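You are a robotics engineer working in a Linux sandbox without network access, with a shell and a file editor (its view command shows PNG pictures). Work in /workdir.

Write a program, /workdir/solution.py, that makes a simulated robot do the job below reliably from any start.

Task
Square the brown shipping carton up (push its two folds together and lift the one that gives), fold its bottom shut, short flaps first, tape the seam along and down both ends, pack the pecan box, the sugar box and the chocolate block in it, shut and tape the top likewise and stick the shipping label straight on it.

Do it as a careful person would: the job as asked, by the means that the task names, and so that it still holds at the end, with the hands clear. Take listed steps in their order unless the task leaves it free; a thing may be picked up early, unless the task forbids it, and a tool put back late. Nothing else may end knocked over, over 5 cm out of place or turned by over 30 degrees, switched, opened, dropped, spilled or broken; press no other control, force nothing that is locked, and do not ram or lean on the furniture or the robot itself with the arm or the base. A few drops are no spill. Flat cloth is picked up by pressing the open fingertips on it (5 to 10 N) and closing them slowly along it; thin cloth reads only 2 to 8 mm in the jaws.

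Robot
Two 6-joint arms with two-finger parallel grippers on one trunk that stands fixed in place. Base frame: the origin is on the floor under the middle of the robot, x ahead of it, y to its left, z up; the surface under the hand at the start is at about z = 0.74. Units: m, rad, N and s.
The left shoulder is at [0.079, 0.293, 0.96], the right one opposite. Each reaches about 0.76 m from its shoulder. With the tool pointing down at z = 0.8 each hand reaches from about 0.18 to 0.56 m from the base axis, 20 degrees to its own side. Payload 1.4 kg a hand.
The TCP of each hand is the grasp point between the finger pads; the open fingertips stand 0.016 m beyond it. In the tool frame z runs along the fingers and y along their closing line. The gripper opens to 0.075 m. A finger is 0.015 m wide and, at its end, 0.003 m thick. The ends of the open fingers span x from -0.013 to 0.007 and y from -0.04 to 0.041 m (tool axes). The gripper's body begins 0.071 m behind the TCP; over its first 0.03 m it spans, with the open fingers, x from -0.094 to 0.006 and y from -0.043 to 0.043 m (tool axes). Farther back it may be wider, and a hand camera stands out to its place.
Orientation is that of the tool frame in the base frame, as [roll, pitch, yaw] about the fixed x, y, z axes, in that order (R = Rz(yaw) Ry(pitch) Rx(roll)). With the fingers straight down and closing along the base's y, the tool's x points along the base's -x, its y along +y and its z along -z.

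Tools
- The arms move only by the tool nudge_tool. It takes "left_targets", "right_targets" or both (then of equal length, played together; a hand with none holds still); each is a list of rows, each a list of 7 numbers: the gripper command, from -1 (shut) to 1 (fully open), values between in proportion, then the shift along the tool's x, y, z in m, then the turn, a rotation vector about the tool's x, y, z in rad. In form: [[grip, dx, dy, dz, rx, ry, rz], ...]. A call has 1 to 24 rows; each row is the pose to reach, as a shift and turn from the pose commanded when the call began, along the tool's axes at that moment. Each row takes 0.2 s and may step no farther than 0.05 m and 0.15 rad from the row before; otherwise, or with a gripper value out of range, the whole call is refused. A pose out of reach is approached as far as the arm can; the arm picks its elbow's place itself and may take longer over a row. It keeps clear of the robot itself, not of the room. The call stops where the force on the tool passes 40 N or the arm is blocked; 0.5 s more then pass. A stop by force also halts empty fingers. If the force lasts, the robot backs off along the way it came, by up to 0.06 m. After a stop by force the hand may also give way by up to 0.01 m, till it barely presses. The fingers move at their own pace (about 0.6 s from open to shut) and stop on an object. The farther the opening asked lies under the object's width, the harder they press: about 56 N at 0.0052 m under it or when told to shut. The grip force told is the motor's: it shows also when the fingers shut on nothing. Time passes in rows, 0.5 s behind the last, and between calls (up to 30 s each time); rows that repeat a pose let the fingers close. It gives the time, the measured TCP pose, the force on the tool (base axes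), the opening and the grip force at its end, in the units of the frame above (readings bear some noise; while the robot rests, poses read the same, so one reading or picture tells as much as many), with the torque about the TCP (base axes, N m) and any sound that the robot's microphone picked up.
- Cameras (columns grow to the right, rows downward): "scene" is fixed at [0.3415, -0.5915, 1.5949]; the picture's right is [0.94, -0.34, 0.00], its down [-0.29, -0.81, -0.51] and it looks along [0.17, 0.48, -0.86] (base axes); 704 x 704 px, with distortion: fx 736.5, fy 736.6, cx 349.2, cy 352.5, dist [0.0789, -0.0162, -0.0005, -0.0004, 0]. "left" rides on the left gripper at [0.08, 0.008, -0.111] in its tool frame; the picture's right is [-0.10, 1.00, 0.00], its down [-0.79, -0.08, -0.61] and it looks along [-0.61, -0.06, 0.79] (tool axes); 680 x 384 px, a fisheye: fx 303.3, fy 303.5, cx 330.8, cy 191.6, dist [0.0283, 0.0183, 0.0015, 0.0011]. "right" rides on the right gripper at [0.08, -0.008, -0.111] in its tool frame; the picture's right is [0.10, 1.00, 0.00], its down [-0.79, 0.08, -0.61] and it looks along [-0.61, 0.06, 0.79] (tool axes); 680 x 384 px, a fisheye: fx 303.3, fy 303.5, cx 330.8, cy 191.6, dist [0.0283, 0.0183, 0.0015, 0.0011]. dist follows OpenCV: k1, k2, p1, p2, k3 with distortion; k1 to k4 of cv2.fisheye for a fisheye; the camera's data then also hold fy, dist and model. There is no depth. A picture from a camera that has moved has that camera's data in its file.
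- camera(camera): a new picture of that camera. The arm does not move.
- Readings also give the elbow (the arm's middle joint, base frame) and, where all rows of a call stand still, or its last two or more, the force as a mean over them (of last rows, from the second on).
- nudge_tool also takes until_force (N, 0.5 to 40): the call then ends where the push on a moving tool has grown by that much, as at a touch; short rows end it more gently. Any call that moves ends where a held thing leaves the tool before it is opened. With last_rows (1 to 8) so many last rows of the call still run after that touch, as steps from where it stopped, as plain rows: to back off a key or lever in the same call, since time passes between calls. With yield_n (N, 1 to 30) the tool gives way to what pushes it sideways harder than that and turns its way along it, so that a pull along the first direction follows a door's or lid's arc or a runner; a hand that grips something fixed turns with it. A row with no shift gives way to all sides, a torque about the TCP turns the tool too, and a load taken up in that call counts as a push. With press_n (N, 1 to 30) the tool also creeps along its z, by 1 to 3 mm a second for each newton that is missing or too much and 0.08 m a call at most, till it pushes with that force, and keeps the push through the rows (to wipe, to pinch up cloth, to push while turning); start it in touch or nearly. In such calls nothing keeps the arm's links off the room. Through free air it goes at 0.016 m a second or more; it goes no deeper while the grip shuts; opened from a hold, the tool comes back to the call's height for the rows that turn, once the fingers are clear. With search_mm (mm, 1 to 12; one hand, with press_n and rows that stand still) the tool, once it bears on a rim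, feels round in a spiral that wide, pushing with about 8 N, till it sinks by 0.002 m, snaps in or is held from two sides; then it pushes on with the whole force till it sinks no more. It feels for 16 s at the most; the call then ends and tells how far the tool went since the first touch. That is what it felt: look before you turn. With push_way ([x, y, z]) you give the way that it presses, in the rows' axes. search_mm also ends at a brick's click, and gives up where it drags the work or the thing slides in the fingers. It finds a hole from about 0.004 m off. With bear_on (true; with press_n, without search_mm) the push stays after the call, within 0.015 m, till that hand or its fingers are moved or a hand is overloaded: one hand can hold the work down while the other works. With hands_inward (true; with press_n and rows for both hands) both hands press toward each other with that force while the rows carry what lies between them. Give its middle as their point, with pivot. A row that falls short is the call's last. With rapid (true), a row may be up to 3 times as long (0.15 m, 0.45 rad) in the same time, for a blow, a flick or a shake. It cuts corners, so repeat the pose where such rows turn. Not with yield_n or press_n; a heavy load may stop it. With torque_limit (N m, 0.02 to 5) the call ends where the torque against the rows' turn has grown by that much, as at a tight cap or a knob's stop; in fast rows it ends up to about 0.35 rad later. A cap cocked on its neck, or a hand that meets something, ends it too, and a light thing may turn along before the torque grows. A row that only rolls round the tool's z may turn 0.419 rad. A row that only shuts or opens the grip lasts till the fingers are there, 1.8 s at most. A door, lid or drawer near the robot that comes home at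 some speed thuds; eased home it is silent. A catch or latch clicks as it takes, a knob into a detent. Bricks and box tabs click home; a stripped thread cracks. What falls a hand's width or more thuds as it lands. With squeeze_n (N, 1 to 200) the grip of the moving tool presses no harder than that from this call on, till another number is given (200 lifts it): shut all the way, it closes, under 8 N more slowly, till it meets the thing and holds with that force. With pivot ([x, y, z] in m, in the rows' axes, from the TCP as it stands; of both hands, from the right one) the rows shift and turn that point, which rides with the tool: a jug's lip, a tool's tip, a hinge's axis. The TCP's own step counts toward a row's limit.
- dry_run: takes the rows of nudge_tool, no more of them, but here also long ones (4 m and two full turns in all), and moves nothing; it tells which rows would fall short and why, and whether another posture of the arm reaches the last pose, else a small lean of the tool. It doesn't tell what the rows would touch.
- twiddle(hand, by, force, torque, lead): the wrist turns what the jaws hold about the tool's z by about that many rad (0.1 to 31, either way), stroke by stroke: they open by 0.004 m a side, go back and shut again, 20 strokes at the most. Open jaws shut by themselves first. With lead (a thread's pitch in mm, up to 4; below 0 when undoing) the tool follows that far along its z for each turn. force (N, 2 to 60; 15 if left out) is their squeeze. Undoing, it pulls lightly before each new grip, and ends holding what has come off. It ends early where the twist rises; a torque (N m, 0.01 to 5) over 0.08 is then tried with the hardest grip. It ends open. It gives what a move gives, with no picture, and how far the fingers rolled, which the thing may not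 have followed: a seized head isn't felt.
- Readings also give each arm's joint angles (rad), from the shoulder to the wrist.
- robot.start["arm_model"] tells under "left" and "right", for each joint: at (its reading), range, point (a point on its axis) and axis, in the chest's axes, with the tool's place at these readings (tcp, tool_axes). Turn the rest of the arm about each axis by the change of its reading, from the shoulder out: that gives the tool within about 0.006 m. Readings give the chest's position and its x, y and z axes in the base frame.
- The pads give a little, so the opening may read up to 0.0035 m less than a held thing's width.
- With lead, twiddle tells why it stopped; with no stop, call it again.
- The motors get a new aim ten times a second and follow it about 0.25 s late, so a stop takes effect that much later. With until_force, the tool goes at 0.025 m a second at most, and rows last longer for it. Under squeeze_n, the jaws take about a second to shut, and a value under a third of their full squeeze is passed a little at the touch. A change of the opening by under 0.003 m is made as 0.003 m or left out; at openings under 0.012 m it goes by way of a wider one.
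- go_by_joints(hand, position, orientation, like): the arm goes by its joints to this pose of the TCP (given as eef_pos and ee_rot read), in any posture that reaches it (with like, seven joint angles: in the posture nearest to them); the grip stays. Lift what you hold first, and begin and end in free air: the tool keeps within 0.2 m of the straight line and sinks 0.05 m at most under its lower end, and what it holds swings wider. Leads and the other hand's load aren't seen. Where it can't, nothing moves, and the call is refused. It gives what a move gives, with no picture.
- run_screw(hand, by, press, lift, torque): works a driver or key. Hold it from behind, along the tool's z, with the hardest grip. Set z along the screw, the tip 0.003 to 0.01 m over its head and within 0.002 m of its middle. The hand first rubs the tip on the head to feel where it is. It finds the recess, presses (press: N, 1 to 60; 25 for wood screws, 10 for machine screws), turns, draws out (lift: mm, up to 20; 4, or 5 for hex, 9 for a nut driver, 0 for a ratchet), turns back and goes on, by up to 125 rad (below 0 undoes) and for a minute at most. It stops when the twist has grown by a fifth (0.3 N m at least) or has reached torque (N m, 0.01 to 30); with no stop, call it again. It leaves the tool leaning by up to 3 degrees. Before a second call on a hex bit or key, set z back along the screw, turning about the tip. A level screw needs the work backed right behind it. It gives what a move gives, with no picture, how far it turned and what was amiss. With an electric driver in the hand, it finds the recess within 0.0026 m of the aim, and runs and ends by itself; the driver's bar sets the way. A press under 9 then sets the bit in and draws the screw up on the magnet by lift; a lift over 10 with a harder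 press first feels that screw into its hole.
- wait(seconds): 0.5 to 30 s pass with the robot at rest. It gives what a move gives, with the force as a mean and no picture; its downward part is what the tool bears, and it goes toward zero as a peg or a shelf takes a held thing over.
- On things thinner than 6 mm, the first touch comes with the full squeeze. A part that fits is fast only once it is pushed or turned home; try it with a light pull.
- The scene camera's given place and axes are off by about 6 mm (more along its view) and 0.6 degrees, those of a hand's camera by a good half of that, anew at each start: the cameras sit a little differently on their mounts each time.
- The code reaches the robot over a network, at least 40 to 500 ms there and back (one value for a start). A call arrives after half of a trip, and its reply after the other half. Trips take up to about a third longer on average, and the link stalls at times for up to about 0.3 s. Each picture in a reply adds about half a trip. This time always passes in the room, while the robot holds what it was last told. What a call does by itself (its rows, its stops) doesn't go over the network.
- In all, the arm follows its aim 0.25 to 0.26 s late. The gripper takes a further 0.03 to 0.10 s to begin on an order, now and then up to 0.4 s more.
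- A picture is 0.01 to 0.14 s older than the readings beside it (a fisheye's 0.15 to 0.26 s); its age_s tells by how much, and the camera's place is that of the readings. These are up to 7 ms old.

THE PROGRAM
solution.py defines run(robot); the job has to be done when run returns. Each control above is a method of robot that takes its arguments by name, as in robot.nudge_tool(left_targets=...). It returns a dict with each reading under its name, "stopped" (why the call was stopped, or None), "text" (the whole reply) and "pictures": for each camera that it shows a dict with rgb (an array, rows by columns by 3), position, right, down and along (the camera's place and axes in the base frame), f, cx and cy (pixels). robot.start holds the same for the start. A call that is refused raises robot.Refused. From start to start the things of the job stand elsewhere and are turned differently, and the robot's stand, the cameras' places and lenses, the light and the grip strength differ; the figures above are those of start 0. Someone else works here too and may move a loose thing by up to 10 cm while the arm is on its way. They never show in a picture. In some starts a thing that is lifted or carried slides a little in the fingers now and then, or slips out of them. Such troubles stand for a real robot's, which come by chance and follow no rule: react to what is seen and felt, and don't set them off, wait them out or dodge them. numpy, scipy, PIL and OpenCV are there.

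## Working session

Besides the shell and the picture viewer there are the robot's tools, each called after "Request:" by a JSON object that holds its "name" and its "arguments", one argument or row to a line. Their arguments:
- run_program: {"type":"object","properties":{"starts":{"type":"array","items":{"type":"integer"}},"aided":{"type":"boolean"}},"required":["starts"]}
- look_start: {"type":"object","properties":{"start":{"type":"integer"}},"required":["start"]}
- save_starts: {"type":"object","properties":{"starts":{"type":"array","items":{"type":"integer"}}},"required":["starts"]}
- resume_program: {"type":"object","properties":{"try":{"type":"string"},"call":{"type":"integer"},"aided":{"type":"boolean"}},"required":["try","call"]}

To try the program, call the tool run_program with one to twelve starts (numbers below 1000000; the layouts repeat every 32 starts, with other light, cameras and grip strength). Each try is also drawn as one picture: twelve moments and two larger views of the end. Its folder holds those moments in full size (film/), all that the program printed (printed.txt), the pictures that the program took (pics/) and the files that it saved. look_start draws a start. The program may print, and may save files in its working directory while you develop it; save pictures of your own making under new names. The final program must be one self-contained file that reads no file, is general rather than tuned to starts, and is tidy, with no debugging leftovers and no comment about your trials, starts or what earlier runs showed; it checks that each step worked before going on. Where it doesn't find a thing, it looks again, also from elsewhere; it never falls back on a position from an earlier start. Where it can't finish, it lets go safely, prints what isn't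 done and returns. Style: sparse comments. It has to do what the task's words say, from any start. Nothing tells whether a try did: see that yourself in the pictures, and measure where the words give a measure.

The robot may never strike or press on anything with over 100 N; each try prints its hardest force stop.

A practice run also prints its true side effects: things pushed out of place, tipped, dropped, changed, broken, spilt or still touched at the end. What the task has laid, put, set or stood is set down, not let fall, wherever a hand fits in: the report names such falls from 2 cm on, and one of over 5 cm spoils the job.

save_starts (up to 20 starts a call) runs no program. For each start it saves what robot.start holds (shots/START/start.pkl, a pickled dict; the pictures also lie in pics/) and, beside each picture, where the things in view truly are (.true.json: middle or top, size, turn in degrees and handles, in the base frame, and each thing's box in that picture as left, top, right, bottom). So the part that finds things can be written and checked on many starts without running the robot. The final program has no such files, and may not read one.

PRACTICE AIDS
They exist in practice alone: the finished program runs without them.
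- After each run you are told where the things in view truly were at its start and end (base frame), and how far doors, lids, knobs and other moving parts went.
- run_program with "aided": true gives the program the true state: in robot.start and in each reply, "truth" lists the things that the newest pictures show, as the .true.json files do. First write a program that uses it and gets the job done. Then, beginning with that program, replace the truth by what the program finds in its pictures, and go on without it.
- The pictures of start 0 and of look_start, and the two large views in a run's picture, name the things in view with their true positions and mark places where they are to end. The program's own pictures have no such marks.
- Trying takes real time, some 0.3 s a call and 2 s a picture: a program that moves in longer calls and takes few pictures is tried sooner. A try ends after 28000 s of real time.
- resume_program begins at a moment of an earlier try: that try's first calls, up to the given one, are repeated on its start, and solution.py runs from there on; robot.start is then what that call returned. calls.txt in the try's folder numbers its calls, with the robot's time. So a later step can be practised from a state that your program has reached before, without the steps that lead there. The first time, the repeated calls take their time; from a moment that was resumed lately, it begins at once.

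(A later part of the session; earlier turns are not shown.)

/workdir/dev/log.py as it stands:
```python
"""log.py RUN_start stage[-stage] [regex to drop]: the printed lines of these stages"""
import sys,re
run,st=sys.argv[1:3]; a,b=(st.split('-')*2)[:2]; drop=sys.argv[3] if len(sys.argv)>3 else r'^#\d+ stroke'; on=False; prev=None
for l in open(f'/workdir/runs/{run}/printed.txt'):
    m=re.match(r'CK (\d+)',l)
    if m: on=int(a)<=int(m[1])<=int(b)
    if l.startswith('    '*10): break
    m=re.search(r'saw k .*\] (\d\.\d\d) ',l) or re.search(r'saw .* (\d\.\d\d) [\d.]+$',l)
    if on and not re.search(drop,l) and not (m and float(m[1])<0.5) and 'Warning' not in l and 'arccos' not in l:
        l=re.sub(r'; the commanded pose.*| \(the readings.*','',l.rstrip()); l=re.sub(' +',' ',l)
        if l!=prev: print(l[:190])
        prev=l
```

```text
truly, at the end (base frame, m): brown shipping carton middle [0.405, -0.087, 0.797], turned 151.0 degrees; shipping label middle [0.424, -0.049, 0.855], turned -120.0 degrees; red tape gun middle [0.522, -0.302, 0.769], turned -4.0 degrees; brown shipping carton right top flap middle [0.381, 0.022, 0.849], turned to 89.8 degrees (shut 90.0, open 0.0); brown shipping carton right wall middle [0.345, 0.04, 0.797], turned to 87.6 degrees (shut 90.0, open 0.0); brown shipping carton back top flap middle [0.46, 0.023, 0.853], turned to 90.0 degrees (shut 90.0, open 0.0); brown shipping carton back wall middle [0.479, 0.058, 0.797], turned to 92.4 degrees (shut 90.0, open 0.0); brown shipping carton front top flap middle [0.425, -0.052, 0.853], turned to 90.1 degrees (shut 90.0, open 0.0); brown shipping carton back bottom flap middle [0.46, 0.023, 0.742], turned to 90.0 degrees (shut 90.0, open 0.0); brown shipping carton left top flap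 middle [0.504, -0.051, 0.849], turned to 89.8 degrees (shut 90.0, open 0.0); label feeder middle [0.571, 0.319, 0.777], turned -123.0 degrees; brown shipping carton left wall middle [0.54, -0.069, 0.797], turned to 87.6 degrees (shut 90.0, open 0.0)
truly, parts that move: brown shipping carton back bottom flap turns from 90 (shut) to 0 (open) degrees: 0 at the start, -19.7 to 90.3 on the way, 90 at the end; brown shipping carton front bottom flap turns from 90 (shut) to 0 (open) degrees: 0 at the start, -1.5 to 90.4 on the way, 90 at the end; brown shipping carton left bottom flap turns from 90 (shut) to 0 (open) degrees: 0 at the start, 0 to 149 on the way, 89.7 at the end; brown shipping carton left wall turns from 90 (shut) to 0 (open) degrees: 2 at the start, 2 to 135 on the way, 87.6 at the end; brown shipping carton back wall turns from 90 (shut) to 0 (open) degrees: 178 at the start, 45 to 178 on the way, 92.4 at the end; brown shipping carton left top flap turns from 90 (shut) to 0 (open) degrees: 0 at the start, -1.7 to 147.1 on the way, 89.8 at the end; brown shipping carton front top flap turns from 90 (shut) to 0 (open) degrees: 0 at the start, -0.8 to 90.3 on the way, 90.1 at the end; brown shipping carton back top flap turns from 90 (shut) to 0 (open) degrees: 0 at the start, 0 to 90.3 on the way, 90 at the end
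 f[0 1 1]
#651 saw tape gu (536 -331 55) e(12 16 1) 0.85 1.6
#653 saw tape gu (537 -330 56) e(13 17 2) 0.78 0.9
#657 gripped tape gun 0.0218 l(329 203 984) F[0 0 0] f[ 0  0 -1] r(514 -393 756) F[ 0  0 -2] f[-1  0  1]
#665 saw tape gu (536 -291 -3) e(14 11 1) 0.79 1.6
                                                                                                                                                                                                                                                                                                                                                                                                                                                                                                                                                                                                                                                                                                                                                                                                                                                                                                                                                                                                                                                                                                                                                                                                                                                                                                                                                                                                                                                                                                                                                                                                                                                                                                                                                                                                                                                                                                                                                                                                                                                                                                                                                                              
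[0]
[1]
FAIL square the carton up: the carton is not square
[2]
[3]
[4]
[5]
[6]
[7]
[8]
[9]
[10]
[11]
[12]
calls 665 time 1059 real 2669

start 21: the program ran to its end; ended at 1017 s after 638 calls; force stops 0; side effects: none; picture: runs/098_start21/film.png
truly, at the start (base frame, m): brown shipping carton middle [0.513, -0.004, 0.742], turned -122.0 degrees; pecan box middle [0.366, 0.439, 0.762], turned 6.0 degrees; brown shipping carton inside top [0.471, 0.022, 0.823], turned -122.0 degrees; sugar box middle [0.326, -0.291, 0.762], turned -115.0 degrees; chocolate block middle [0.385, 0.226, 0.753], turned 90.0 degrees; shipping label middle [0.617, 0.3, 0.815], turned -85.0 degrees; brown shipping carton back bottom flap middle [0.347, -0.09, 0.751], turned to 0.0 degrees (shut 90.0, open 0.0); brown shipping carton right bottom flap middle [0.335, -0.117, 0.745], turned to -0.0 degrees (shut 90.0, open 0.0); brown shipping carton back wall middle [0.429, -0.14, 0.751], turned to 178.0 degrees (shut 90.0, open 0.0); brown shipping carton left bottom flap middle [0.45, 0.07, 0.748], turned to 0.0 degrees (shut 90.0, open 0.0); brown shipping carton front bottom flap middle [0.431, 0.047, 0.742], turned to 0.0 degrees (shut 90.0, open 0.0); brown shipping carton back top flap middle [0.511, -0.19, 0.751], turned to 0.0 degrees (shut 90.0, open 0.0); brown shipping carton left wall middle [0.529, 0.022, 0.748], turned to 2.0 degrees (shut 90.0, open 0.0); brown shipping carton front top flap middle [0.595, -0.054, 0.742], turned to 0.0 degrees (shut 90.0, open 0.0); brown shipping carton left top flap middle [0.607, -0.026, 0.748], turned to 0.0 degrees (shut 90.0, open 0.0); label feeder middle [0.643, 0.302, 0.777], turned -85.0 degrees
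truly, at the end (base frame, m): brown shipping carton middle [0.421, -0.08, 0.797], turned 152.0 degrees; shipping label middle [0.44, -0.04, 0.855], turned -118.0 degrees; red tape gun middle [0.561, -0.307, 0.769], turned 5.0 degrees; brown shipping carton right top flap middle [0.395, 0.028, 0.849], turned to 89.8 degrees (shut 90.0, open 0.0); brown shipping carton right wall middle [0.358, 0.046, 0.797], turned to 87.6 degrees (shut 90.0, open 0.0); brown shipping carton back top flap middle [0.473, 0.031, 0.853], turned to 90.0 degrees (shut 90.0, open 0.0); brown shipping carton back wall middle [0.492, 0.067, 0.797], turned to 92.4 degrees (shut 90.0, open 0.0); brown shipping carton front top flap middle [0.44, -0.044, 0.853], turned to 90.0 degrees (shut 90.0, open 0.0); brown shipping carton left top flap middle [0.519, -0.041, 0.849], turned to 89.8 degrees (shut 90.0, open 0.0); label feeder middle [0.643, 0.302, 0.777], turned -85.0 degrees; brown shipping carton left wall middle [0.556, -0.059, 0.797], turned to 87.6 degrees (shut 90.0, open 0.0)
truly, parts that move: brown shipping carton back bottom flap turns from 90 (shut) to 0 (open) degrees: 0 at the start, -17.9 to 90.3 on the way, 90 at the end; brown shipping carton right bottom flap turns from 90 (shut) to 0 (open) degrees: -0 at the start, -0 to 148.8 on the way, 89.7 at the end; brown shipping carton back wall turns from 90 (shut) to 0 (open) degrees: 178 at the start, 45 to 178 on the way, 92.4 at the end; brown shipping carton left bottom flap turns from 90 (shut) to 0 (open) degrees: 0 at the start, 0 to 149.9 on the way, 89.7 at the end; brown shipping carton front bottom flap turns from 90 (shut) to 0 (open) degrees: 0 at the start, -0.7 to 90.4 on the way, 90 at the end; brown shipping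 carton back top flap turns from 90 (shut) to 0 (open) degrees: 0 at the start, 0 to 90.3 on the way, 90 at the end; brown shipping carton left wall turns from 90 (shut) to 0 (open) degrees: 2 at the start, 2 to 135 on the way, 87.6 at the end; brown shipping carton front top flap turns from 90 (shut) to 0 (open) degrees: 0 at the start, -2.6 to 90.3 on the way, 90 at the end
 0] f[2 0 1]
#624 saw tape gu (556 -299 60) e(-5 3 2) 0.91 1.7
#626 saw tape gu (557 -297 60) e(-4 5 2) 0.81 0.9
#630 gripped tape gun 0.0217 l(329 202 984) F[0 0 0] f[-1 -1  1] r(538 -362 755) F[ 0  0 -1] f[-2  0  1]
#638 saw tape gu (559 -308 6) e(-2 -1 1) 0.74 1.6
                                                                                                                                                                                                                                                                                                                                                                                                                                                                                                                                                                                                                                                                                                                                                                                                                                                                                                                                                                                                                                                                                                                                                                                                                                                                                                                                                                                                                                                                                                                                                                                                                                                                                                                                                                                                                         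                                                                                                                                                                                                                                                                                                                                                                                                         
[0]
[1]
[2]
[3]
[4]
[5]
[6]
[7]
[8]
[9]
[10]
[11]
[12]
calls 638 time 1017 real 2543

start 23: the program ran to its end; ended at 1108 s after 621 calls; force stops 0; side effects: none; picture: runs/098_start23/film.png
truly, at the start (base frame, m): brown shipping carton middle [0.47, -0.032, 0.742], turned -80.0 degrees; pecan box middle [0.398, 0.276, 0.762], turned 12.0 degrees; brown shipping carton inside top [0.422, -0.041, 0.823], turned -80.0 degrees; sugar box middle [0.335, -0.389, 0.762], turned -108.0 degrees; chocolate block middle [0.415, 0.173, 0.753], turned -133.0 degrees; shipping label middle [0.561, 0.272, 0.815], turned -102.0 degrees; brown shipping carton left bottom flap middle [0.374, -0.018, 0.748], turned to 0.0 degrees (shut 90.0, open 0.0); brown shipping carton back bottom flap middle [0.403, -0.206, 0.751], turned to 0.0 degrees (shut 90.0, open 0.0); brown shipping carton front bottom flap middle [0.376, -0.049, 0.742], turned to 0.0 degrees (shut 90.0, open 0.0); brown shipping carton left wall middle [0.465, -0.002, 0.748], turned to 2.0 degrees (shut 90.0, open 0.0); brown shipping carton right bottom flap middle [0.412, -0.235, 0.745], turned to -0.0 degrees (shut 90.0, open 0.0); brown shipping carton back wall middle [0.498, -0.19, 0.751], turned to 178.0 degrees (shut 90.0, open 0.0); brown shipping carton right wall middle [0.503,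 -0.219, 0.745], turned to 2.0 degrees (shut 90.0, open 0.0); brown shipping carton left top flap middle [0.556, 0.014, 0.748], turned to 0.0 degrees (shut 90.0, open 0.0); label feeder middle [0.586, 0.267, 0.777], turned -102.0 degrees; brown shipping carton front top flap middle [0.565, -0.015, 0.742], turned to 0.0 degrees (shut 90.0, open 0.0)
truly, at the end (base frame, m): brown shipping carton middle [0.407, -0.083, 0.797], turned 152.0 degrees; shipping label middle [0.424, -0.041, 0.855], turned -117.0 degrees; brown shipping carton right top flap middle [0.379, 0.026, 0.849], turned to 89.9 degrees (shut 90.0, open 0.0); red tape gun middle [0.543, -0.381, 0.769], turned 30.0 degrees; brown shipping carton right wall middle [0.343, 0.043, 0.797], turned to 87.6 degrees (shut 90.0, open 0.0); brown shipping carton back top flap middle [0.458, 0.029, 0.853], turned to 90.0 degrees (shut 90.0, open 0.0); brown shipping carton front top flap middle [0.426, -0.047, 0.853], turned to 90.1 degrees (shut 90.0, open 0.0); label feeder middle [0.587, 0.267, 0.777], turned -102.0 degrees; brown shipping carton front bottom flap middle [0.426, -0.047, 0.742], turned to 90.0 degrees (shut 90.0, open 0.0); brown shipping carton left wall middle [0.541, -0.06, 0.797], turned to 87.6 degrees (shut 90.0, open 0.0)
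truly, parts that move: brown shipping carton left bottom flap turns from 90 (shut) to 0 (open) degrees: 0 at the start, 0 to 149.3 on the way, 89.7 at the end; brown shipping carton back bottom flap turns from 90 (shut) to 0 (open) degrees: 0 at the start, -17.9 to 90.3 on the way, 90.1 at the end; brown shipping carton front bottom flap turns from 90 (shut) to 0 (open) degrees: 0 at the start, -0.9 to 90.4 on the way, 90 at the end; brown shipping carton left wall turns from 90 (shut) to 0 (open) degrees: 2 at the start, 2 to 135 on the way, 87.6 at the end; brown shipping carton right bottom flap turns from 90 (shut) to 0 (open) degrees: -0 at the start, -0 to 150.3 on the way, 89.7 at the end; brown shipping carton back wall turns from 90 (shut) to 0 (open) degrees: 178 at the start, 45 to 178 on the way, 92.4 at the end; brown shipping carton right wall turns from 90 (shut) to 0 (open) degrees: 2 at the start, 2 to 135 on the way, 87.6 at the end; brown shipping carton left top flap turns from 90 (shut) to 0 (open) degrees: 0 at the start, -1.8 to 149.7 on the way, 90.9 at the end
ime 1084 real 2582
#606 saw tape gu (522 -381 76) e(8 9 0) 0.85 1.9
#609 saw tape gu (524 -380 76) e(10 10 0) 0.77 0.8
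#613 gripped tape gun 0.0218 l(327 202 984) F[0 0 0] f[0 0 0] r(524 -450 754) F[ 0  0 -1] f[2 1 1]
#621 saw tape gu (554 -376 30) e(11 5 0) 0.83 1.3
                                                                                                                                                                                                                                                                                                                                                                                                                                                                                                                                                                                                                                                                                                                                                                                                                                                                                                                                                                                                                                                                                                                                                                                                                                                                                                                                                                                                                                                                                                                                                                                                                                                                                                                                                                                                                                                                                                                                                                                                                                                                                                                                                                                                                                  
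[0]
[1]
[2]
[3]
[4]
[5]
[6]
[7]
[8]
[9]
[10]
[11]
[12]
calls 621 time 1107 real 2625

start 24: the program ran to its end; ended at 708 s after 438 calls; force stops 0; side effects: none; picture: runs/098_start24/film.png
truly, at the start (base frame, m): brown shipping carton middle [0.442, 0.097, 0.742], turned -94.0 degrees; pecan box middle [0.461, 0.353, 0.762], turned -92.0 degrees; brown shipping carton inside top [0.392, 0.101, 0.823], turned -94.0 degrees; sugar box middle [0.363, -0.224, 0.762], turned -94.0 degrees; chocolate block middle [0.367, 0.281, 0.753], turned -109.0 degrees; shipping label middle [0.598, 0.36, 0.815], turned -128.0 degrees; brown shipping carton back bottom flap middle [0.334, -0.055, 0.751], turned to 0.0 degrees (shut 90.0, open 0.0); brown shipping carton right bottom flap middle [0.336, -0.085, 0.745], turned to -0.0 degrees (shut 90.0, open 0.0); brown shipping carton front bottom flap middle [0.346, 0.104, 0.742], turned to 0.0 degrees (shut 90.0, open 0.0); brown shipping carton back wall middle [0.43, -0.062, 0.751], turned to 178.0 degrees (shut 90.0, open 0.0); brown shipping carton left bottom flap middle [0.352, 0.134, 0.748], turned to 0.0 degrees (shut 90.0, open 0.0); brown shipping carton right wall middle [0.428, -0.092, 0.745], turned to 2.0 degrees (shut 90.0, open 0.0); brown shipping carton left wall middle [0.444, 0.128, 0.748], turned to 2.0 degrees (shut 90.0, open 0.0); label feeder middle [0.618, 0.344, 0.777], turned -128.0 degrees; brown shipping carton left top flap middle [0.536, 0.121, 0.748], turned to 0.0 degrees (shut 90.0, open 0.0); brown shipping carton back top flap middle [0.526, -0.069, 0.751], turned to 0.0 degrees (shut 90.0, open 0.0)
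truly, at the end (base frame, m): brown shipping carton middle [0.363, -0.062, 0.819], turned 101.0 degrees; pecan box middle [0.461, 0.353, 0.762], turned -92.0 degrees; sugar box middle [0.363, -0.224, 0.762], turned -95.0 degrees; chocolate block middle [0.367, 0.281, 0.753], turned -109.0 degrees; shipping label middle [0.598, 0.36, 0.815], turned -128.0 degrees; brown shipping carton left top flap middle [0.459, -0.134, 0.932], turned to -1.0 degrees (shut 90.0, open 0.0); brown shipping carton right top flap middle [0.419, 0.082, 0.886], turned to 0.0 degrees (shut 90.0, open 0.0); brown shipping carton left wall middle [0.463, -0.152, 0.841], turned to 87.6 degrees (shut 90.0, open 0.0); brown shipping carton front top flap middle [0.36, -0.043, 0.913], turned to 0.9 degrees (shut 90.0, open 0.0); brown shipping carton right wall middle [0.422, 0.064, 0.796], turned to 87.6 degrees (shut 90.0, open 0.0); brown shipping carton back top flap middle [0.518, -0.007, 0.912], turned to 0.6 degrees (shut 90.0, open 0.0); brown shipping carton left bottom flap middle [0.456, -0.123, 0.782], turned to 89.9 degrees (shut 90.0, open 0.0); red tape gun middle [0.525, -0.367, 0.769], turned 76.0 degrees; brown shipping carton front bottom flap middle [0.405, -0.066, 0.764], turned to 90.1 degrees (shut 90.0, open 0.0); brown shipping carton back wall middle [0.522, -0.026, 0.818], turned to 92.4 degrees (shut 90.0, open 0.0); label feeder middle [0.618, 0.344, 0.777], turned -128.0 degrees
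truly, parts that move: brown shipping carton back bottom flap turns from 90 (shut) to 0 (open) degrees: 0 at the start, -18.2 to 90.3 on the way, 90.1 at the end; brown shipping carton right bottom flap turns from 90 (shut) to 0 (open) degrees: -0 at the start, -0 to 144.6 on the way, 89.9 at the end; brown shipping carton front bottom flap turns from 90 (shut) to 0 (open) degrees: 0 at the start, -0.5 to 90.3 on the way, 90.1 at the end; brown shipping carton back wall turns from 90 (shut) to 0 (open) degrees: 178 at the start, 45 to 178 on the way, 92.4 at the end; brown shipping carton left bottom flap turns from 90 (shut) to 0 (open) degrees: 0 at the start, 0 to 149.2 on the way, 89.9 at the end; brown shipping carton right wall turns from 90 (shut) to 0 (open) degrees: 2 at the start, 2 to 135 on the way, 87.6 at the end; brown shipping carton left wall turns from 90 (shut) to 0 (open) degrees: 2 at the start, 2 to 135 on the way, 87.6 at the end; brown shipping carton left top flap turns from 90 (shut) to 0 (open) degrees: 0 at the start, -7.1 to 3 on the way, -1 at the end
k (463 -27 85) sk2 [0 2 2 1] 0.19 2.4 | c(442 -44 819) y10 th87 tilt11 fb90 lb90 rb90
#437 saw k (481 -17 102) sk0 [-2  2  2 -1] 0.28 2.6 | c(442 -44 819) y10 th87 tilt11 fb90 lb90 rb90
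turn the carton over: the carton is not as expected
#437 work:2123 see_carton:1023
                                                                                                                                                                                                                                                                                                                                                                                                                                                                                                                                                                                                                                                                                                                                                                                                                                                                                                                                                                                                                                                                                                                                                                                                                                                                                                                                                                                                                                                                                                                                                                                                                                                                                                                                                                                                                                                  
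[0]
[1]
[2]
[3]
[4]
[5]
FAIL turn the carton over: the carton is not as expected
FAIL turn the carton over: the carton is not as expected
FAIL turn the carton over: the carton is not as expected
FAIL turn the carton over: the carton is not as expected
FAIL turn the carton over: the carton is not as expected
FAIL turn the carton over: the carton is not as expected
FAIL turn the carton over: the carton is not as expected
calls 438 time 705 real 1727

start 25: the program ran to its end; ended at 1022 s after 631 calls; force stops 0; side effects: none; picture: runs/098_start25/film.png
truly, at the start (base frame, m): brown shipping carton middle [0.411, -0.031, 0.742], turned -107.0 degrees; pecan box middle [0.397, 0.236, 0.762], turned -96.0 degrees; brown shipping carton inside top [0.364, -0.016, 0.823], turned -107.0 degrees; sugar box middle [0.367, -0.37, 0.762], turned -89.0 degrees; chocolate block middle [0.309, 0.239, 0.753], turned -110.0 degrees; shipping label middle [0.501, 0.203, 0.815], turned -92.0 degrees; brown shipping carton back bottom flap middle [0.271, -0.155, 0.751], turned to 0.0 degrees (shut 90.0, open 0.0); brown shipping carton back wall middle [0.363, -0.184, 0.751], turned to 178.0 degrees (shut 90.0, open 0.0); brown shipping carton right bottom flap middle [0.266, -0.185, 0.745], turned to -0.0 degrees (shut 90.0, open 0.0); label feeder middle [0.527, 0.203, 0.777], turned -92.0 degrees; brown shipping carton right wall middle [0.354, -0.212, 0.745], turned to 2.0 degrees (shut 90.0, open 0.0); brown shipping carton left bottom flap middle [0.332, 0.025, 0.748], turned to 0.0 degrees (shut 90.0, open 0.0); brown shipping carton front bottom flap middle [0.319, -0.002, 0.742], turned to 0.0 degrees (shut 90.0, open 0.0); brown shipping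 carton left wall middle [0.42, -0.002, 0.748], turned to 2.0 degrees (shut 90.0, open 0.0); brown shipping carton back top flap middle [0.455, -0.212, 0.751], turned to 0.0 degrees (shut 90.0, open 0.0); brown shipping carton right top flap middle [0.443, -0.24, 0.745], turned to -0.0 degrees (shut 90.0, open 0.0)
truly, at the end (base frame, m): brown shipping carton middle [0.407, -0.095, 0.797], turned 153.0 degrees; shipping label middle [0.426, -0.056, 0.855], turned -116.0 degrees; brown shipping carton right top flap middle [0.378, 0.013, 0.849], turned to 89.8 degrees (shut 90.0, open 0.0); red tape gun middle [0.589, -0.409, 0.769], turned 1.0 degrees; brown shipping carton right wall middle [0.341, 0.03, 0.797], turned to 87.6 degrees (shut 90.0, open 0.0); brown shipping carton back top flap middle [0.457, 0.017, 0.853], turned to 90.0 degrees (shut 90.0, open 0.0); brown shipping carton back wall middle [0.475, 0.054, 0.797], turned to 92.4 degrees (shut 90.0, open 0.0); label feeder middle [0.527, 0.203, 0.777], turned -92.0 degrees; brown shipping carton front top flap middle [0.425, -0.059, 0.853], turned to 90.1 degrees (shut 90.0, open 0.0); brown shipping carton right bottom flap middle [0.378, 0.013, 0.745], turned to 89.7 degrees (shut 90.0, open 0.0); brown shipping carton front bottom flap middle [0.425, -0.059, 0.742], turned to 90.0 degrees (shut 90.0, open 0.0); brown shipping carton left wall middle [0.541, -0.071, 0.797], turned to 87.6 degrees (shut 90.0, open 0.0)
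truly, parts that move: brown shipping carton back bottom flap turns from 90 (shut) to 0 (open) degrees: 0 at the start, -19.2 to 90.3 on the way, 90 at the end; brown shipping carton back wall turns from 90 (shut) to 0 (open) degrees: 178 at the start, 45 to 178 on the way, 92.4 at the end; brown shipping carton right bottom flap turns from 90 (shut) to 0 (open) degrees: -0 at the start, -0 to 149.6 on the way, 89.7 at the end; brown shipping carton right wall turns from 90 (shut) to 0 (open) degrees: 2 at the start, 2 to 135 on the way, 87.6 at the end; brown shipping carton left bottom flap turns from 90 (shut) to 0 (open) degrees: 0 at the start, 0 to 150.9 on the way, 89.7 at the end; brown shipping carton front bottom flap turns from 90 (shut) to 0 (open) degrees: 0 at the start, -1 to 90.4 on the way, 90 at the end; brown shipping carton left wall turns from 90 (shut) to 0 (open) degrees: 2 at the start, 2 to 135 on the way, 87.6 at the end; brown shipping carton back top flap turns from 90 (shut) to 0 (open) degrees: 0 at the start, -1.1 to 90.3 on the way, 90 at the end
  0 -1] f[-2  1  1]
#617 saw tape gu (530 -407 47) e(-1 3 1) 0.93 1.5
#619 saw tape gu (531 -406 47) e(0 4 1) 0.72 0.8
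#623 gripped tape gun 0.0218 l(321 183 983) F[0 0 1] f[0 0 0] r(501 -464 755) F[ 0  0 -1] f[0 0 0]
#631 saw tape gu (588 -412 1) e(-1 -3 0) 0.87 2.0
                                                                                                                                                                                                                                                                                                                                                                                                                                                                                                                                                                                                                                                                                                                                                                                                                                                                                                                                                                                                                                                                                                                                                                                                                                                                                                                                                                                                                                                                                                                                                                                                                                                                                                                                                                                                                                                                                                                                                                                                                                                                                                                                                                                                                                  
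[0]
[1]
[2]
[3]
[4]
[5]
[6]
[7]
[8]
[9]
[10]
[11]
[12]
calls 631 time 1021 real 2504

start 26: the program ran to its end; ended at 1912 s after 1069 calls; force stops 0; side effects: none; picture: runs/098_start26/film.png
truly, at the start (base frame, m): pecan box middle [0.358, 0.32, 0.762], turned 3.0 degrees; brown shipping carton inside top [0.363, 0.063, 0.823], turned -111.0 degrees; sugar box middle [0.267, -0.337, 0.762], turned -73.0 degrees; chocolate block middle [0.329, 0.24, 0.753], turned 8.0 degrees; shipping label middle [0.505, 0.27, 0.815], turned -93.0 degrees; brown shipping carton back bottom flap middle [0.262, -0.07, 0.751], turned to 0.0 degrees (shut 90.0, open 0.0); brown shipping carton right bottom flap middle [0.255, -0.099, 0.745], turned to -0.0 degrees (shut 90.0, open 0.0); brown shipping carton back wall middle [0.352, -0.104, 0.751], turned to 178.0 degrees (shut 90.0, open 0.0); brown shipping carton right wall middle [0.341, -0.133, 0.745], turned to 2.0 degrees (shut 90.0, open 0.0); brown shipping carton front bottom flap middle [0.32, 0.079, 0.742], turned to 0.0 degrees (shut 90.0, open 0.0); brown shipping carton left bottom flap middle [0.334, 0.106, 0.748], turned to 0.0 degrees (shut 90.0, open 0.0); brown shipping carton left wall middle [0.42, 0.073, 0.748], turned to 2.0 degrees (shut 90.0, open 0.0); brown shipping carton back top flap middle [0.442, -0.139, 0.751], turned to 0.0 degrees (shut 90.0, open 0.0); brown shipping carton right top flap middle [0.427, -0.166, 0.745], turned to -0.0 degrees (shut 90.0, open 0.0); brown shipping carton front top flap middle [0.499, 0.01, 0.742], turned to 0.0 degrees (shut 90.0, open 0.0); label feeder middle [0.531, 0.268, 0.777], turned -93.0 degrees
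truly, at the end (base frame, m): brown shipping carton middle [0.384, -0.058, 0.797], turned 143.0 degrees; shipping label middle [0.412, -0.02, 0.855], turned -127.0 degrees; red tape gun middle [0.326, 0.14, 0.827], turned -137.0 degrees; brown shipping carton right top flap middle [0.374, 0.053, 0.849], turned to 89.8 degrees (shut 90.0, open 0.0); brown shipping carton right wall middle [0.34, 0.076, 0.797], turned to 87.6 degrees (shut 90.0, open 0.0); brown shipping carton front top flap middle [0.408, -0.026, 0.853], turned to 90.1 degrees (shut 90.0, open 0.0); brown shipping carton back top flap middle [0.452, 0.044, 0.853], turned to 90.0 degrees (shut 90.0, open 0.0); brown shipping carton left top flap middle [0.486, -0.035, 0.848], turned to 91.8 degrees (shut 90.0, open 0.0); brown shipping carton left wall middle [0.52, -0.058, 0.797], turned to 87.6 degrees (shut 90.0, open 0.0); brown shipping carton back wall middle [0.476, 0.076, 0.797], turned to 92.4 degrees (shut 90.0, open 0.0); label feeder middle [0.531, 0.268, 0.777], turned -93.0 degrees; brown shipping carton front bottom flap middle [0.408, -0.026, 0.742], turned to 90.0 degrees (shut 90.0, open 0.0); leaflet middle [0.691, -0.047, 0.873], turned -91.0 degrees
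truly, parts that move: brown shipping carton back bottom flap turns from 90 (shut) to 0 (open) degrees: 0 at the start, -17.1 to 90.3 on the way, 90 at the end; brown shipping carton right bottom flap turns from 90 (shut) to 0 (open) degrees: -0 at the start, -0 to 148.4 on the way, 89.7 at the end; brown shipping carton back wall turns from 90 (shut) to 0 (open) degrees: 178 at the start, 45 to 178 on the way, 92.4 at the end; brown shipping carton right wall turns from 90 (shut) to 0 (open) degrees: 2 at the start, 2 to 135 on the way, 87.6 at the end; brown shipping carton front bottom flap turns from 90 (shut) to 0 (open) degrees: 0 at the start, -0.7 to 90.4 on the way, 90 at the end; brown shipping carton left bottom flap turns from 90 (shut) to 0 (open) degrees: 0 at the start, 0 to 152.5 on the way, 89.7 at the end; brown shipping carton left wall turns from 90 (shut) to 0 (open) degrees: 2 at the start, 2 to 135 on the way, 87.6 at the end; brown shipping carton back top flap turns from 90 (shut) to 0 (open) degrees: 0 at the start, -1.2 to 90.3 on the way, 90 at the end
ape gu (250 -586 28) e(-76 -726 -15) 0.00 0.0
#1068 saw tape gu (250 -586 58) e(-76 -726 15) 0.00 0.0
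#1068 saw tape gu (250 -586 -2) e(-76 -726 -45) 0.00 0.0
put the tape gun back: the tape gun is not to be seen
#1068 work:2124 <lambda>:2114 bring_gun:1824 find:959
                                                                                                                                                                                                                                                                                                                                                                                                                                                                                                                                                                                                                                                                                                                                                                                                                                                                                                                                                                                                                                                                                                                                                                                                                                                                                                                                                                                                                                                                                                                                                                                                                                                                                                                                                                    
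]
[6]
[7]
[8]
[9]
[10]
FAIL shut and tape the top: the tape does not cover the seam
FAIL shut and tape the top: the tape does not cover the seam
FAIL shut and tape the top: the tape does not cover the seam
FAIL handling: row 1 (row 1: the arm would meet the other arm; short by 0.022 m and 0.052 rad)
OFF r 68
OFF r 1
[11]
FAIL stick the label on: the label cannot be picked up
[12]
FAIL put the tape gun back: the tape gun is not to be seen
FAIL put the tape gun back: the tape gun is not to be seen
calls 1069 time 1910 real 4087

start 27: the program ran to its end; ended at 1334 s after 730 calls; force stops 0; side effects: none; picture: runs/098_start27/film.png
truly, at the start (base frame, m): brown shipping carton middle [0.425, 0.1, 0.742], turned -90.0 degrees; pecan box middle [0.436, 0.316, 0.762], turned 87.0 degrees; brown shipping carton inside top [0.375, 0.1, 0.823], turned -90.0 degrees; sugar box middle [0.275, -0.273, 0.762], turned 75.0 degrees; chocolate block middle [0.29, 0.36, 0.753], turned -92.0 degrees; shipping label middle [0.518, 0.31, 0.815], turned -90.0 degrees; brown shipping carton back bottom flap middle [0.329, -0.06, 0.751], turned to 0.0 degrees (shut 90.0, open 0.0); brown shipping carton right bottom flap middle [0.333, -0.09, 0.745], turned to -0.0 degrees (shut 90.0, open 0.0); brown shipping carton left bottom flap middle [0.333, 0.13, 0.748], turned to 0.0 degrees (shut 90.0, open 0.0); brown shipping carton back wall middle [0.425, -0.06, 0.751], turned to 178.0 degrees (shut 90.0, open 0.0); brown shipping carton front bottom flap middle [0.329, 0.1, 0.742], turned to 0.0 degrees (shut 90.0, open 0.0); brown shipping carton left wall middle [0.425, 0.13, 0.748], turned to 2.0 degrees (shut 90.0, open 0.0); label feeder middle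 [0.544, 0.31, 0.777], turned -90.0 degrees; brown shipping carton right wall middle [0.425, -0.09, 0.745], turned to 2.0 degrees (shut 90.0, open 0.0); brown shipping carton left top flap middle [0.517, 0.13, 0.748], turned to 0.0 degrees (shut 90.0, open 0.0); brown shipping carton back top flap middle [0.521, -0.06, 0.751], turned to 0.0 degrees (shut 90.0, open 0.0)
truly, at the end (base frame, m): brown shipping carton middle [0.327, -0.045, 0.797], turned 100.0 degrees; pecan box middle [0.466, 0.336, 0.762], turned 90.0 degrees; sugar box middle [0.275, -0.273, 0.762], turned 75.0 degrees; chocolate block middle [0.29, 0.36, 0.753], turned -92.0 degrees; shipping label middle [0.518, 0.31, 0.815], turned -90.0 degrees; label feeder middle [0.544, 0.31, 0.777], turned -90.0 degrees; brown shipping carton right wall middle [0.387, 0.083, 0.797], turned to 87.6 degrees (shut 90.0, open 0.0); brown shipping carton right top flap middle [0.387, 0.083, 0.89], turned to -0.0 degrees (shut 90.0, open 0.0); brown shipping carton right bottom flap middle [0.396, 0.043, 0.746], turned to 89.9 degrees (shut 90.0, open 0.0); brown shipping carton left top flap middle [0.427, -0.137, 0.89], turned to 0.0 degrees (shut 90.0, open 0.0); brown shipping carton front top flap middle [0.328, -0.045, 0.894], turned to 1.0 degrees (shut 90.0, open 0.0); brown shipping carton back wall middle [0.487, -0.009, 0.797], turned to 92.4 degrees (shut 90.0, open 0.0); brown shipping carton back top flap middle [0.487, -0.009, 0.894], turned to 0.2 degrees (shut 90.0, open 0.0); brown shipping carton back bottom flap middle [0.447, -0.017, 0.742], turned to 90.2 degrees (shut 90.0, open 0.0); red tape gun middle [0.346, -0.423, 0.769], turned 62.0 degrees; brown shipping carton left wall middle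 [0.427, -0.137, 0.797], turned to 87.6 degrees (shut 90.0, open 0.0)
truly, parts that move: brown shipping carton back bottom flap turns from 90 (shut) to 0 (open) degrees: 0 at the start, -19.3 to 90.3 on the way, 90.2 at the end; brown shipping carton right bottom flap turns from 90 (shut) to 0 (open) degrees: -0 at the start, -0 to 145.5 on the way, 89.9 at the end; brown shipping carton left bottom flap turns from 90 (shut) to 0 (open) degrees: 0 at the start, 0 to 149.3 on the way, 89.9 at the end; brown shipping carton back wall turns from 90 (shut) to 0 (open) degrees: 178 at the start, 45 to 178 on the way, 92.4 at the end; brown shipping carton front bottom flap turns from 90 (shut) to 0 (open) degrees: 0 at the start, -1.4 to 90.3 on the way, 90.1 at the end; brown shipping carton left wall turns from 90 (shut) to 0 (open) degrees: 2 at the start, 2 to 135 on the way, 87.6 at the end; brown shipping carton right wall turns from 90 (shut) to 0 (open) degrees: 2 at the start, 2 to 135 on the way, 87.6 at the end; brown shipping carton left top flap turns from 90 (shut) to 0 (open) degrees: 0 at the start, -1.3 to 2.9 on the way, 0 at the end
26 -91) e(6 -10 -1) 1.00 0.5
#726 fetch pecan box -0.018 [  0.472   0.326 -90.946]
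#726 drag pecan box [-0.059 -0.081  0.   ] 0.01 0.006
#728 saw pecan b (473 321 -92) e(7 -15 -2) 0.88 0.2
pack the pecan box: the pecan box cannot be picked up
#729 work:2124 pack:1966
                                                                                                                                                                                                                                                                                                                                                                                                                                                                                                                                                                                                                                                                                                                                                                                                                                                                                                                                                                                                                                                                                                                                                                                                                                                                                                                                                                                                                                                                                                                                                                                                                                                                                                                                                                                                                                
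[0]
[1]
[2]
[3]
[4]
[5]
[6]
FAIL pack the pecan box: the pecan box cannot be picked up
FAIL pack the pecan box: the pecan box cannot be picked up
FAIL pack the pecan box: the pecan box cannot be picked up
FAIL pack the pecan box: the pecan box cannot be picked up
FAIL pack the pecan box: the pecan box cannot be picked up
FAIL pack the pecan box: the pecan box cannot be picked up
FAIL pack the pecan box: the pecan box cannot be picked up
calls 730 time 1334 real 2942
```

```bash
cd /workdir; cp -r src /tmp/src_098; wc -l src/*.py; ls runs | tail -20; python3 dev/log.py 098_start24 5 | tail -80
```

```text
   217 src/a_kin.py
   278 src/b_see.py
   136 src/c_things.py
   242 src/d_body.py
   176 src/e_look.py
   437 src/f_fold.py
   348 src/g_tape.py
   135 src/h_pack.py
   124 src/i_label.py
    44 src/x_job.py
  2137 total
097_start12
097_start13
097_start14
097_start16
097_start17
097_start18
097_start19
097_start8
098_start12
098_start13
098_start16
098_start17
098_start20
098_start21
098_start23
098_start24
098_start25
098_start26
098_start27
098_start8
CK 5 call 264 time 474 real 954
#270 saw k (452 12 67) sk-1 [90 90 90 90] 0.73 2.2 | c(467 15 876) y67 th87 bb90 fb90 lb91 rb90
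#272 rolled l(494 79 900) F[-1 -6 0] f[ 1 5 -1] r(457 -82 903) F[1 5 0] f[-1 -5 0]
#278 saw k (461 2 79) sk1 [-1 2 2 1] 0.77 2.6 | c(472 5 854) y79 th87 tilt2 bb90 fb90 lb90
#278 saw k (462 2 79) sk1 [0 1 2 1] 0.76 2.7 | c(472 5 854) y79 th87 tilt2 bb90 fb90 lb90
#283 saw k (458 0 79) sk4 [2 2 4 1] 0.74 2.8 | c(472 5 854) y79 th87 tilt2 bb90 fb90 lb90 rb90
#283 saw k (458 0 79) sk4 [2 2 4 1] 0.76 2.8 | c(472 5 854) y79 th87 tilt2 bb90 fb90 lb90 rb90
#287 lugged l(332 204 1038) F[0 1 1] f[ 0 1 -1] r(471 -139 926) F[ 1 3 -9] f[ 3 -1 11]
#305 saw k (436 -34 13) sk0 [-3 2 0 1] 0.50 2.3 | c(442 -44 819) y10 th87 tilt11 fb90 lb90 rb90
#305 saw k (437 -36 13) sk0 [-4 2 0 1] 0.51 2.3 | c(442 -44 819) y10 th87 tilt11 fb90 lb90 rb90
turn the carton over: the carton is not as expected
#305 work:2124 turn_over:1482 roll_upright:1475 __exit__:148 handling:1048 see_carton:1023
#327 saw k (437 -36 13) sk0 [-4 2 0 2] 0.51 2.4 | c(442 -44 819) y10 th87 tilt11 fb90 lb90 rb90
#327 saw k (436 -35 13) sk0 [-3 2 0 1] 0.53 2.4 | c(442 -44 819) y10 th87 tilt11 fb90 lb90 rb90
turn the carton over: the carton is not as expected
#327 work:2123 see_carton:1023
#349 saw k (435 -36 12) sk0 [-4 2 1 1] 0.53 2.4 | c(442 -44 819) y10 th87 tilt11 fb90 lb90 rb90
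#349 saw k (436 -36 12) sk0 [-4 2 1 1] 0.51 2.4 | c(442 -44 819) y10 th87 tilt11 fb90 lb90 rb90
turn the carton over: the carton is not as expected
#349 work:2123 see_carton:1023
#371 saw k (435 -36 12) sk0 [-4 2 1 1] 0.51 2.4 | c(442 -44 819) y10 th87 tilt11 fb90 lb90 rb90
turn the carton over: the carton is not as expected
#371 work:2123 see_carton:1023
#393 saw k (436 -36 12) sk0 [-4 2 0 1] 0.52 2.4 | c(442 -44 819) y10 th87 tilt11 fb90 lb90 rb90
#393 saw k (436 -36 12) sk0 [-4 2 1 1] 0.54 2.4 | c(442 -44 819) y10 th87 tilt11 fb90 lb90 rb90
turn the carton over: the carton is not as expected
#393 work:2123 see_carton:1023
#415 saw k (435 -35 12) sk1 [-4 2 1 1] 0.50 2.4 | c(442 -44 819) y10 th87 tilt11 fb90 lb90 rb90
#415 saw k (436 -36 12) sk0 [-4 2 1 1] 0.51 2.4 | c(442 -44 819) y10 th87 tilt11 fb90 lb90 rb90
turn the carton over: the carton is not as expected
#415 work:2123 see_carton:1023
#437 saw k (435 -35 12) sk0 [-4 2 1 1] 0.52 2.4 | c(442 -44 819) y10 th87 tilt11 fb90 lb90 rb90
#437 saw k (435 -36 12) sk0 [-4 2 1 1] 0.53 2.4 | c(442 -44 819) y10 th87 tilt11 fb90 lb90 rb90
turn the carton over: the carton is not as expected
#437 work:2123 see_carton:1023
```

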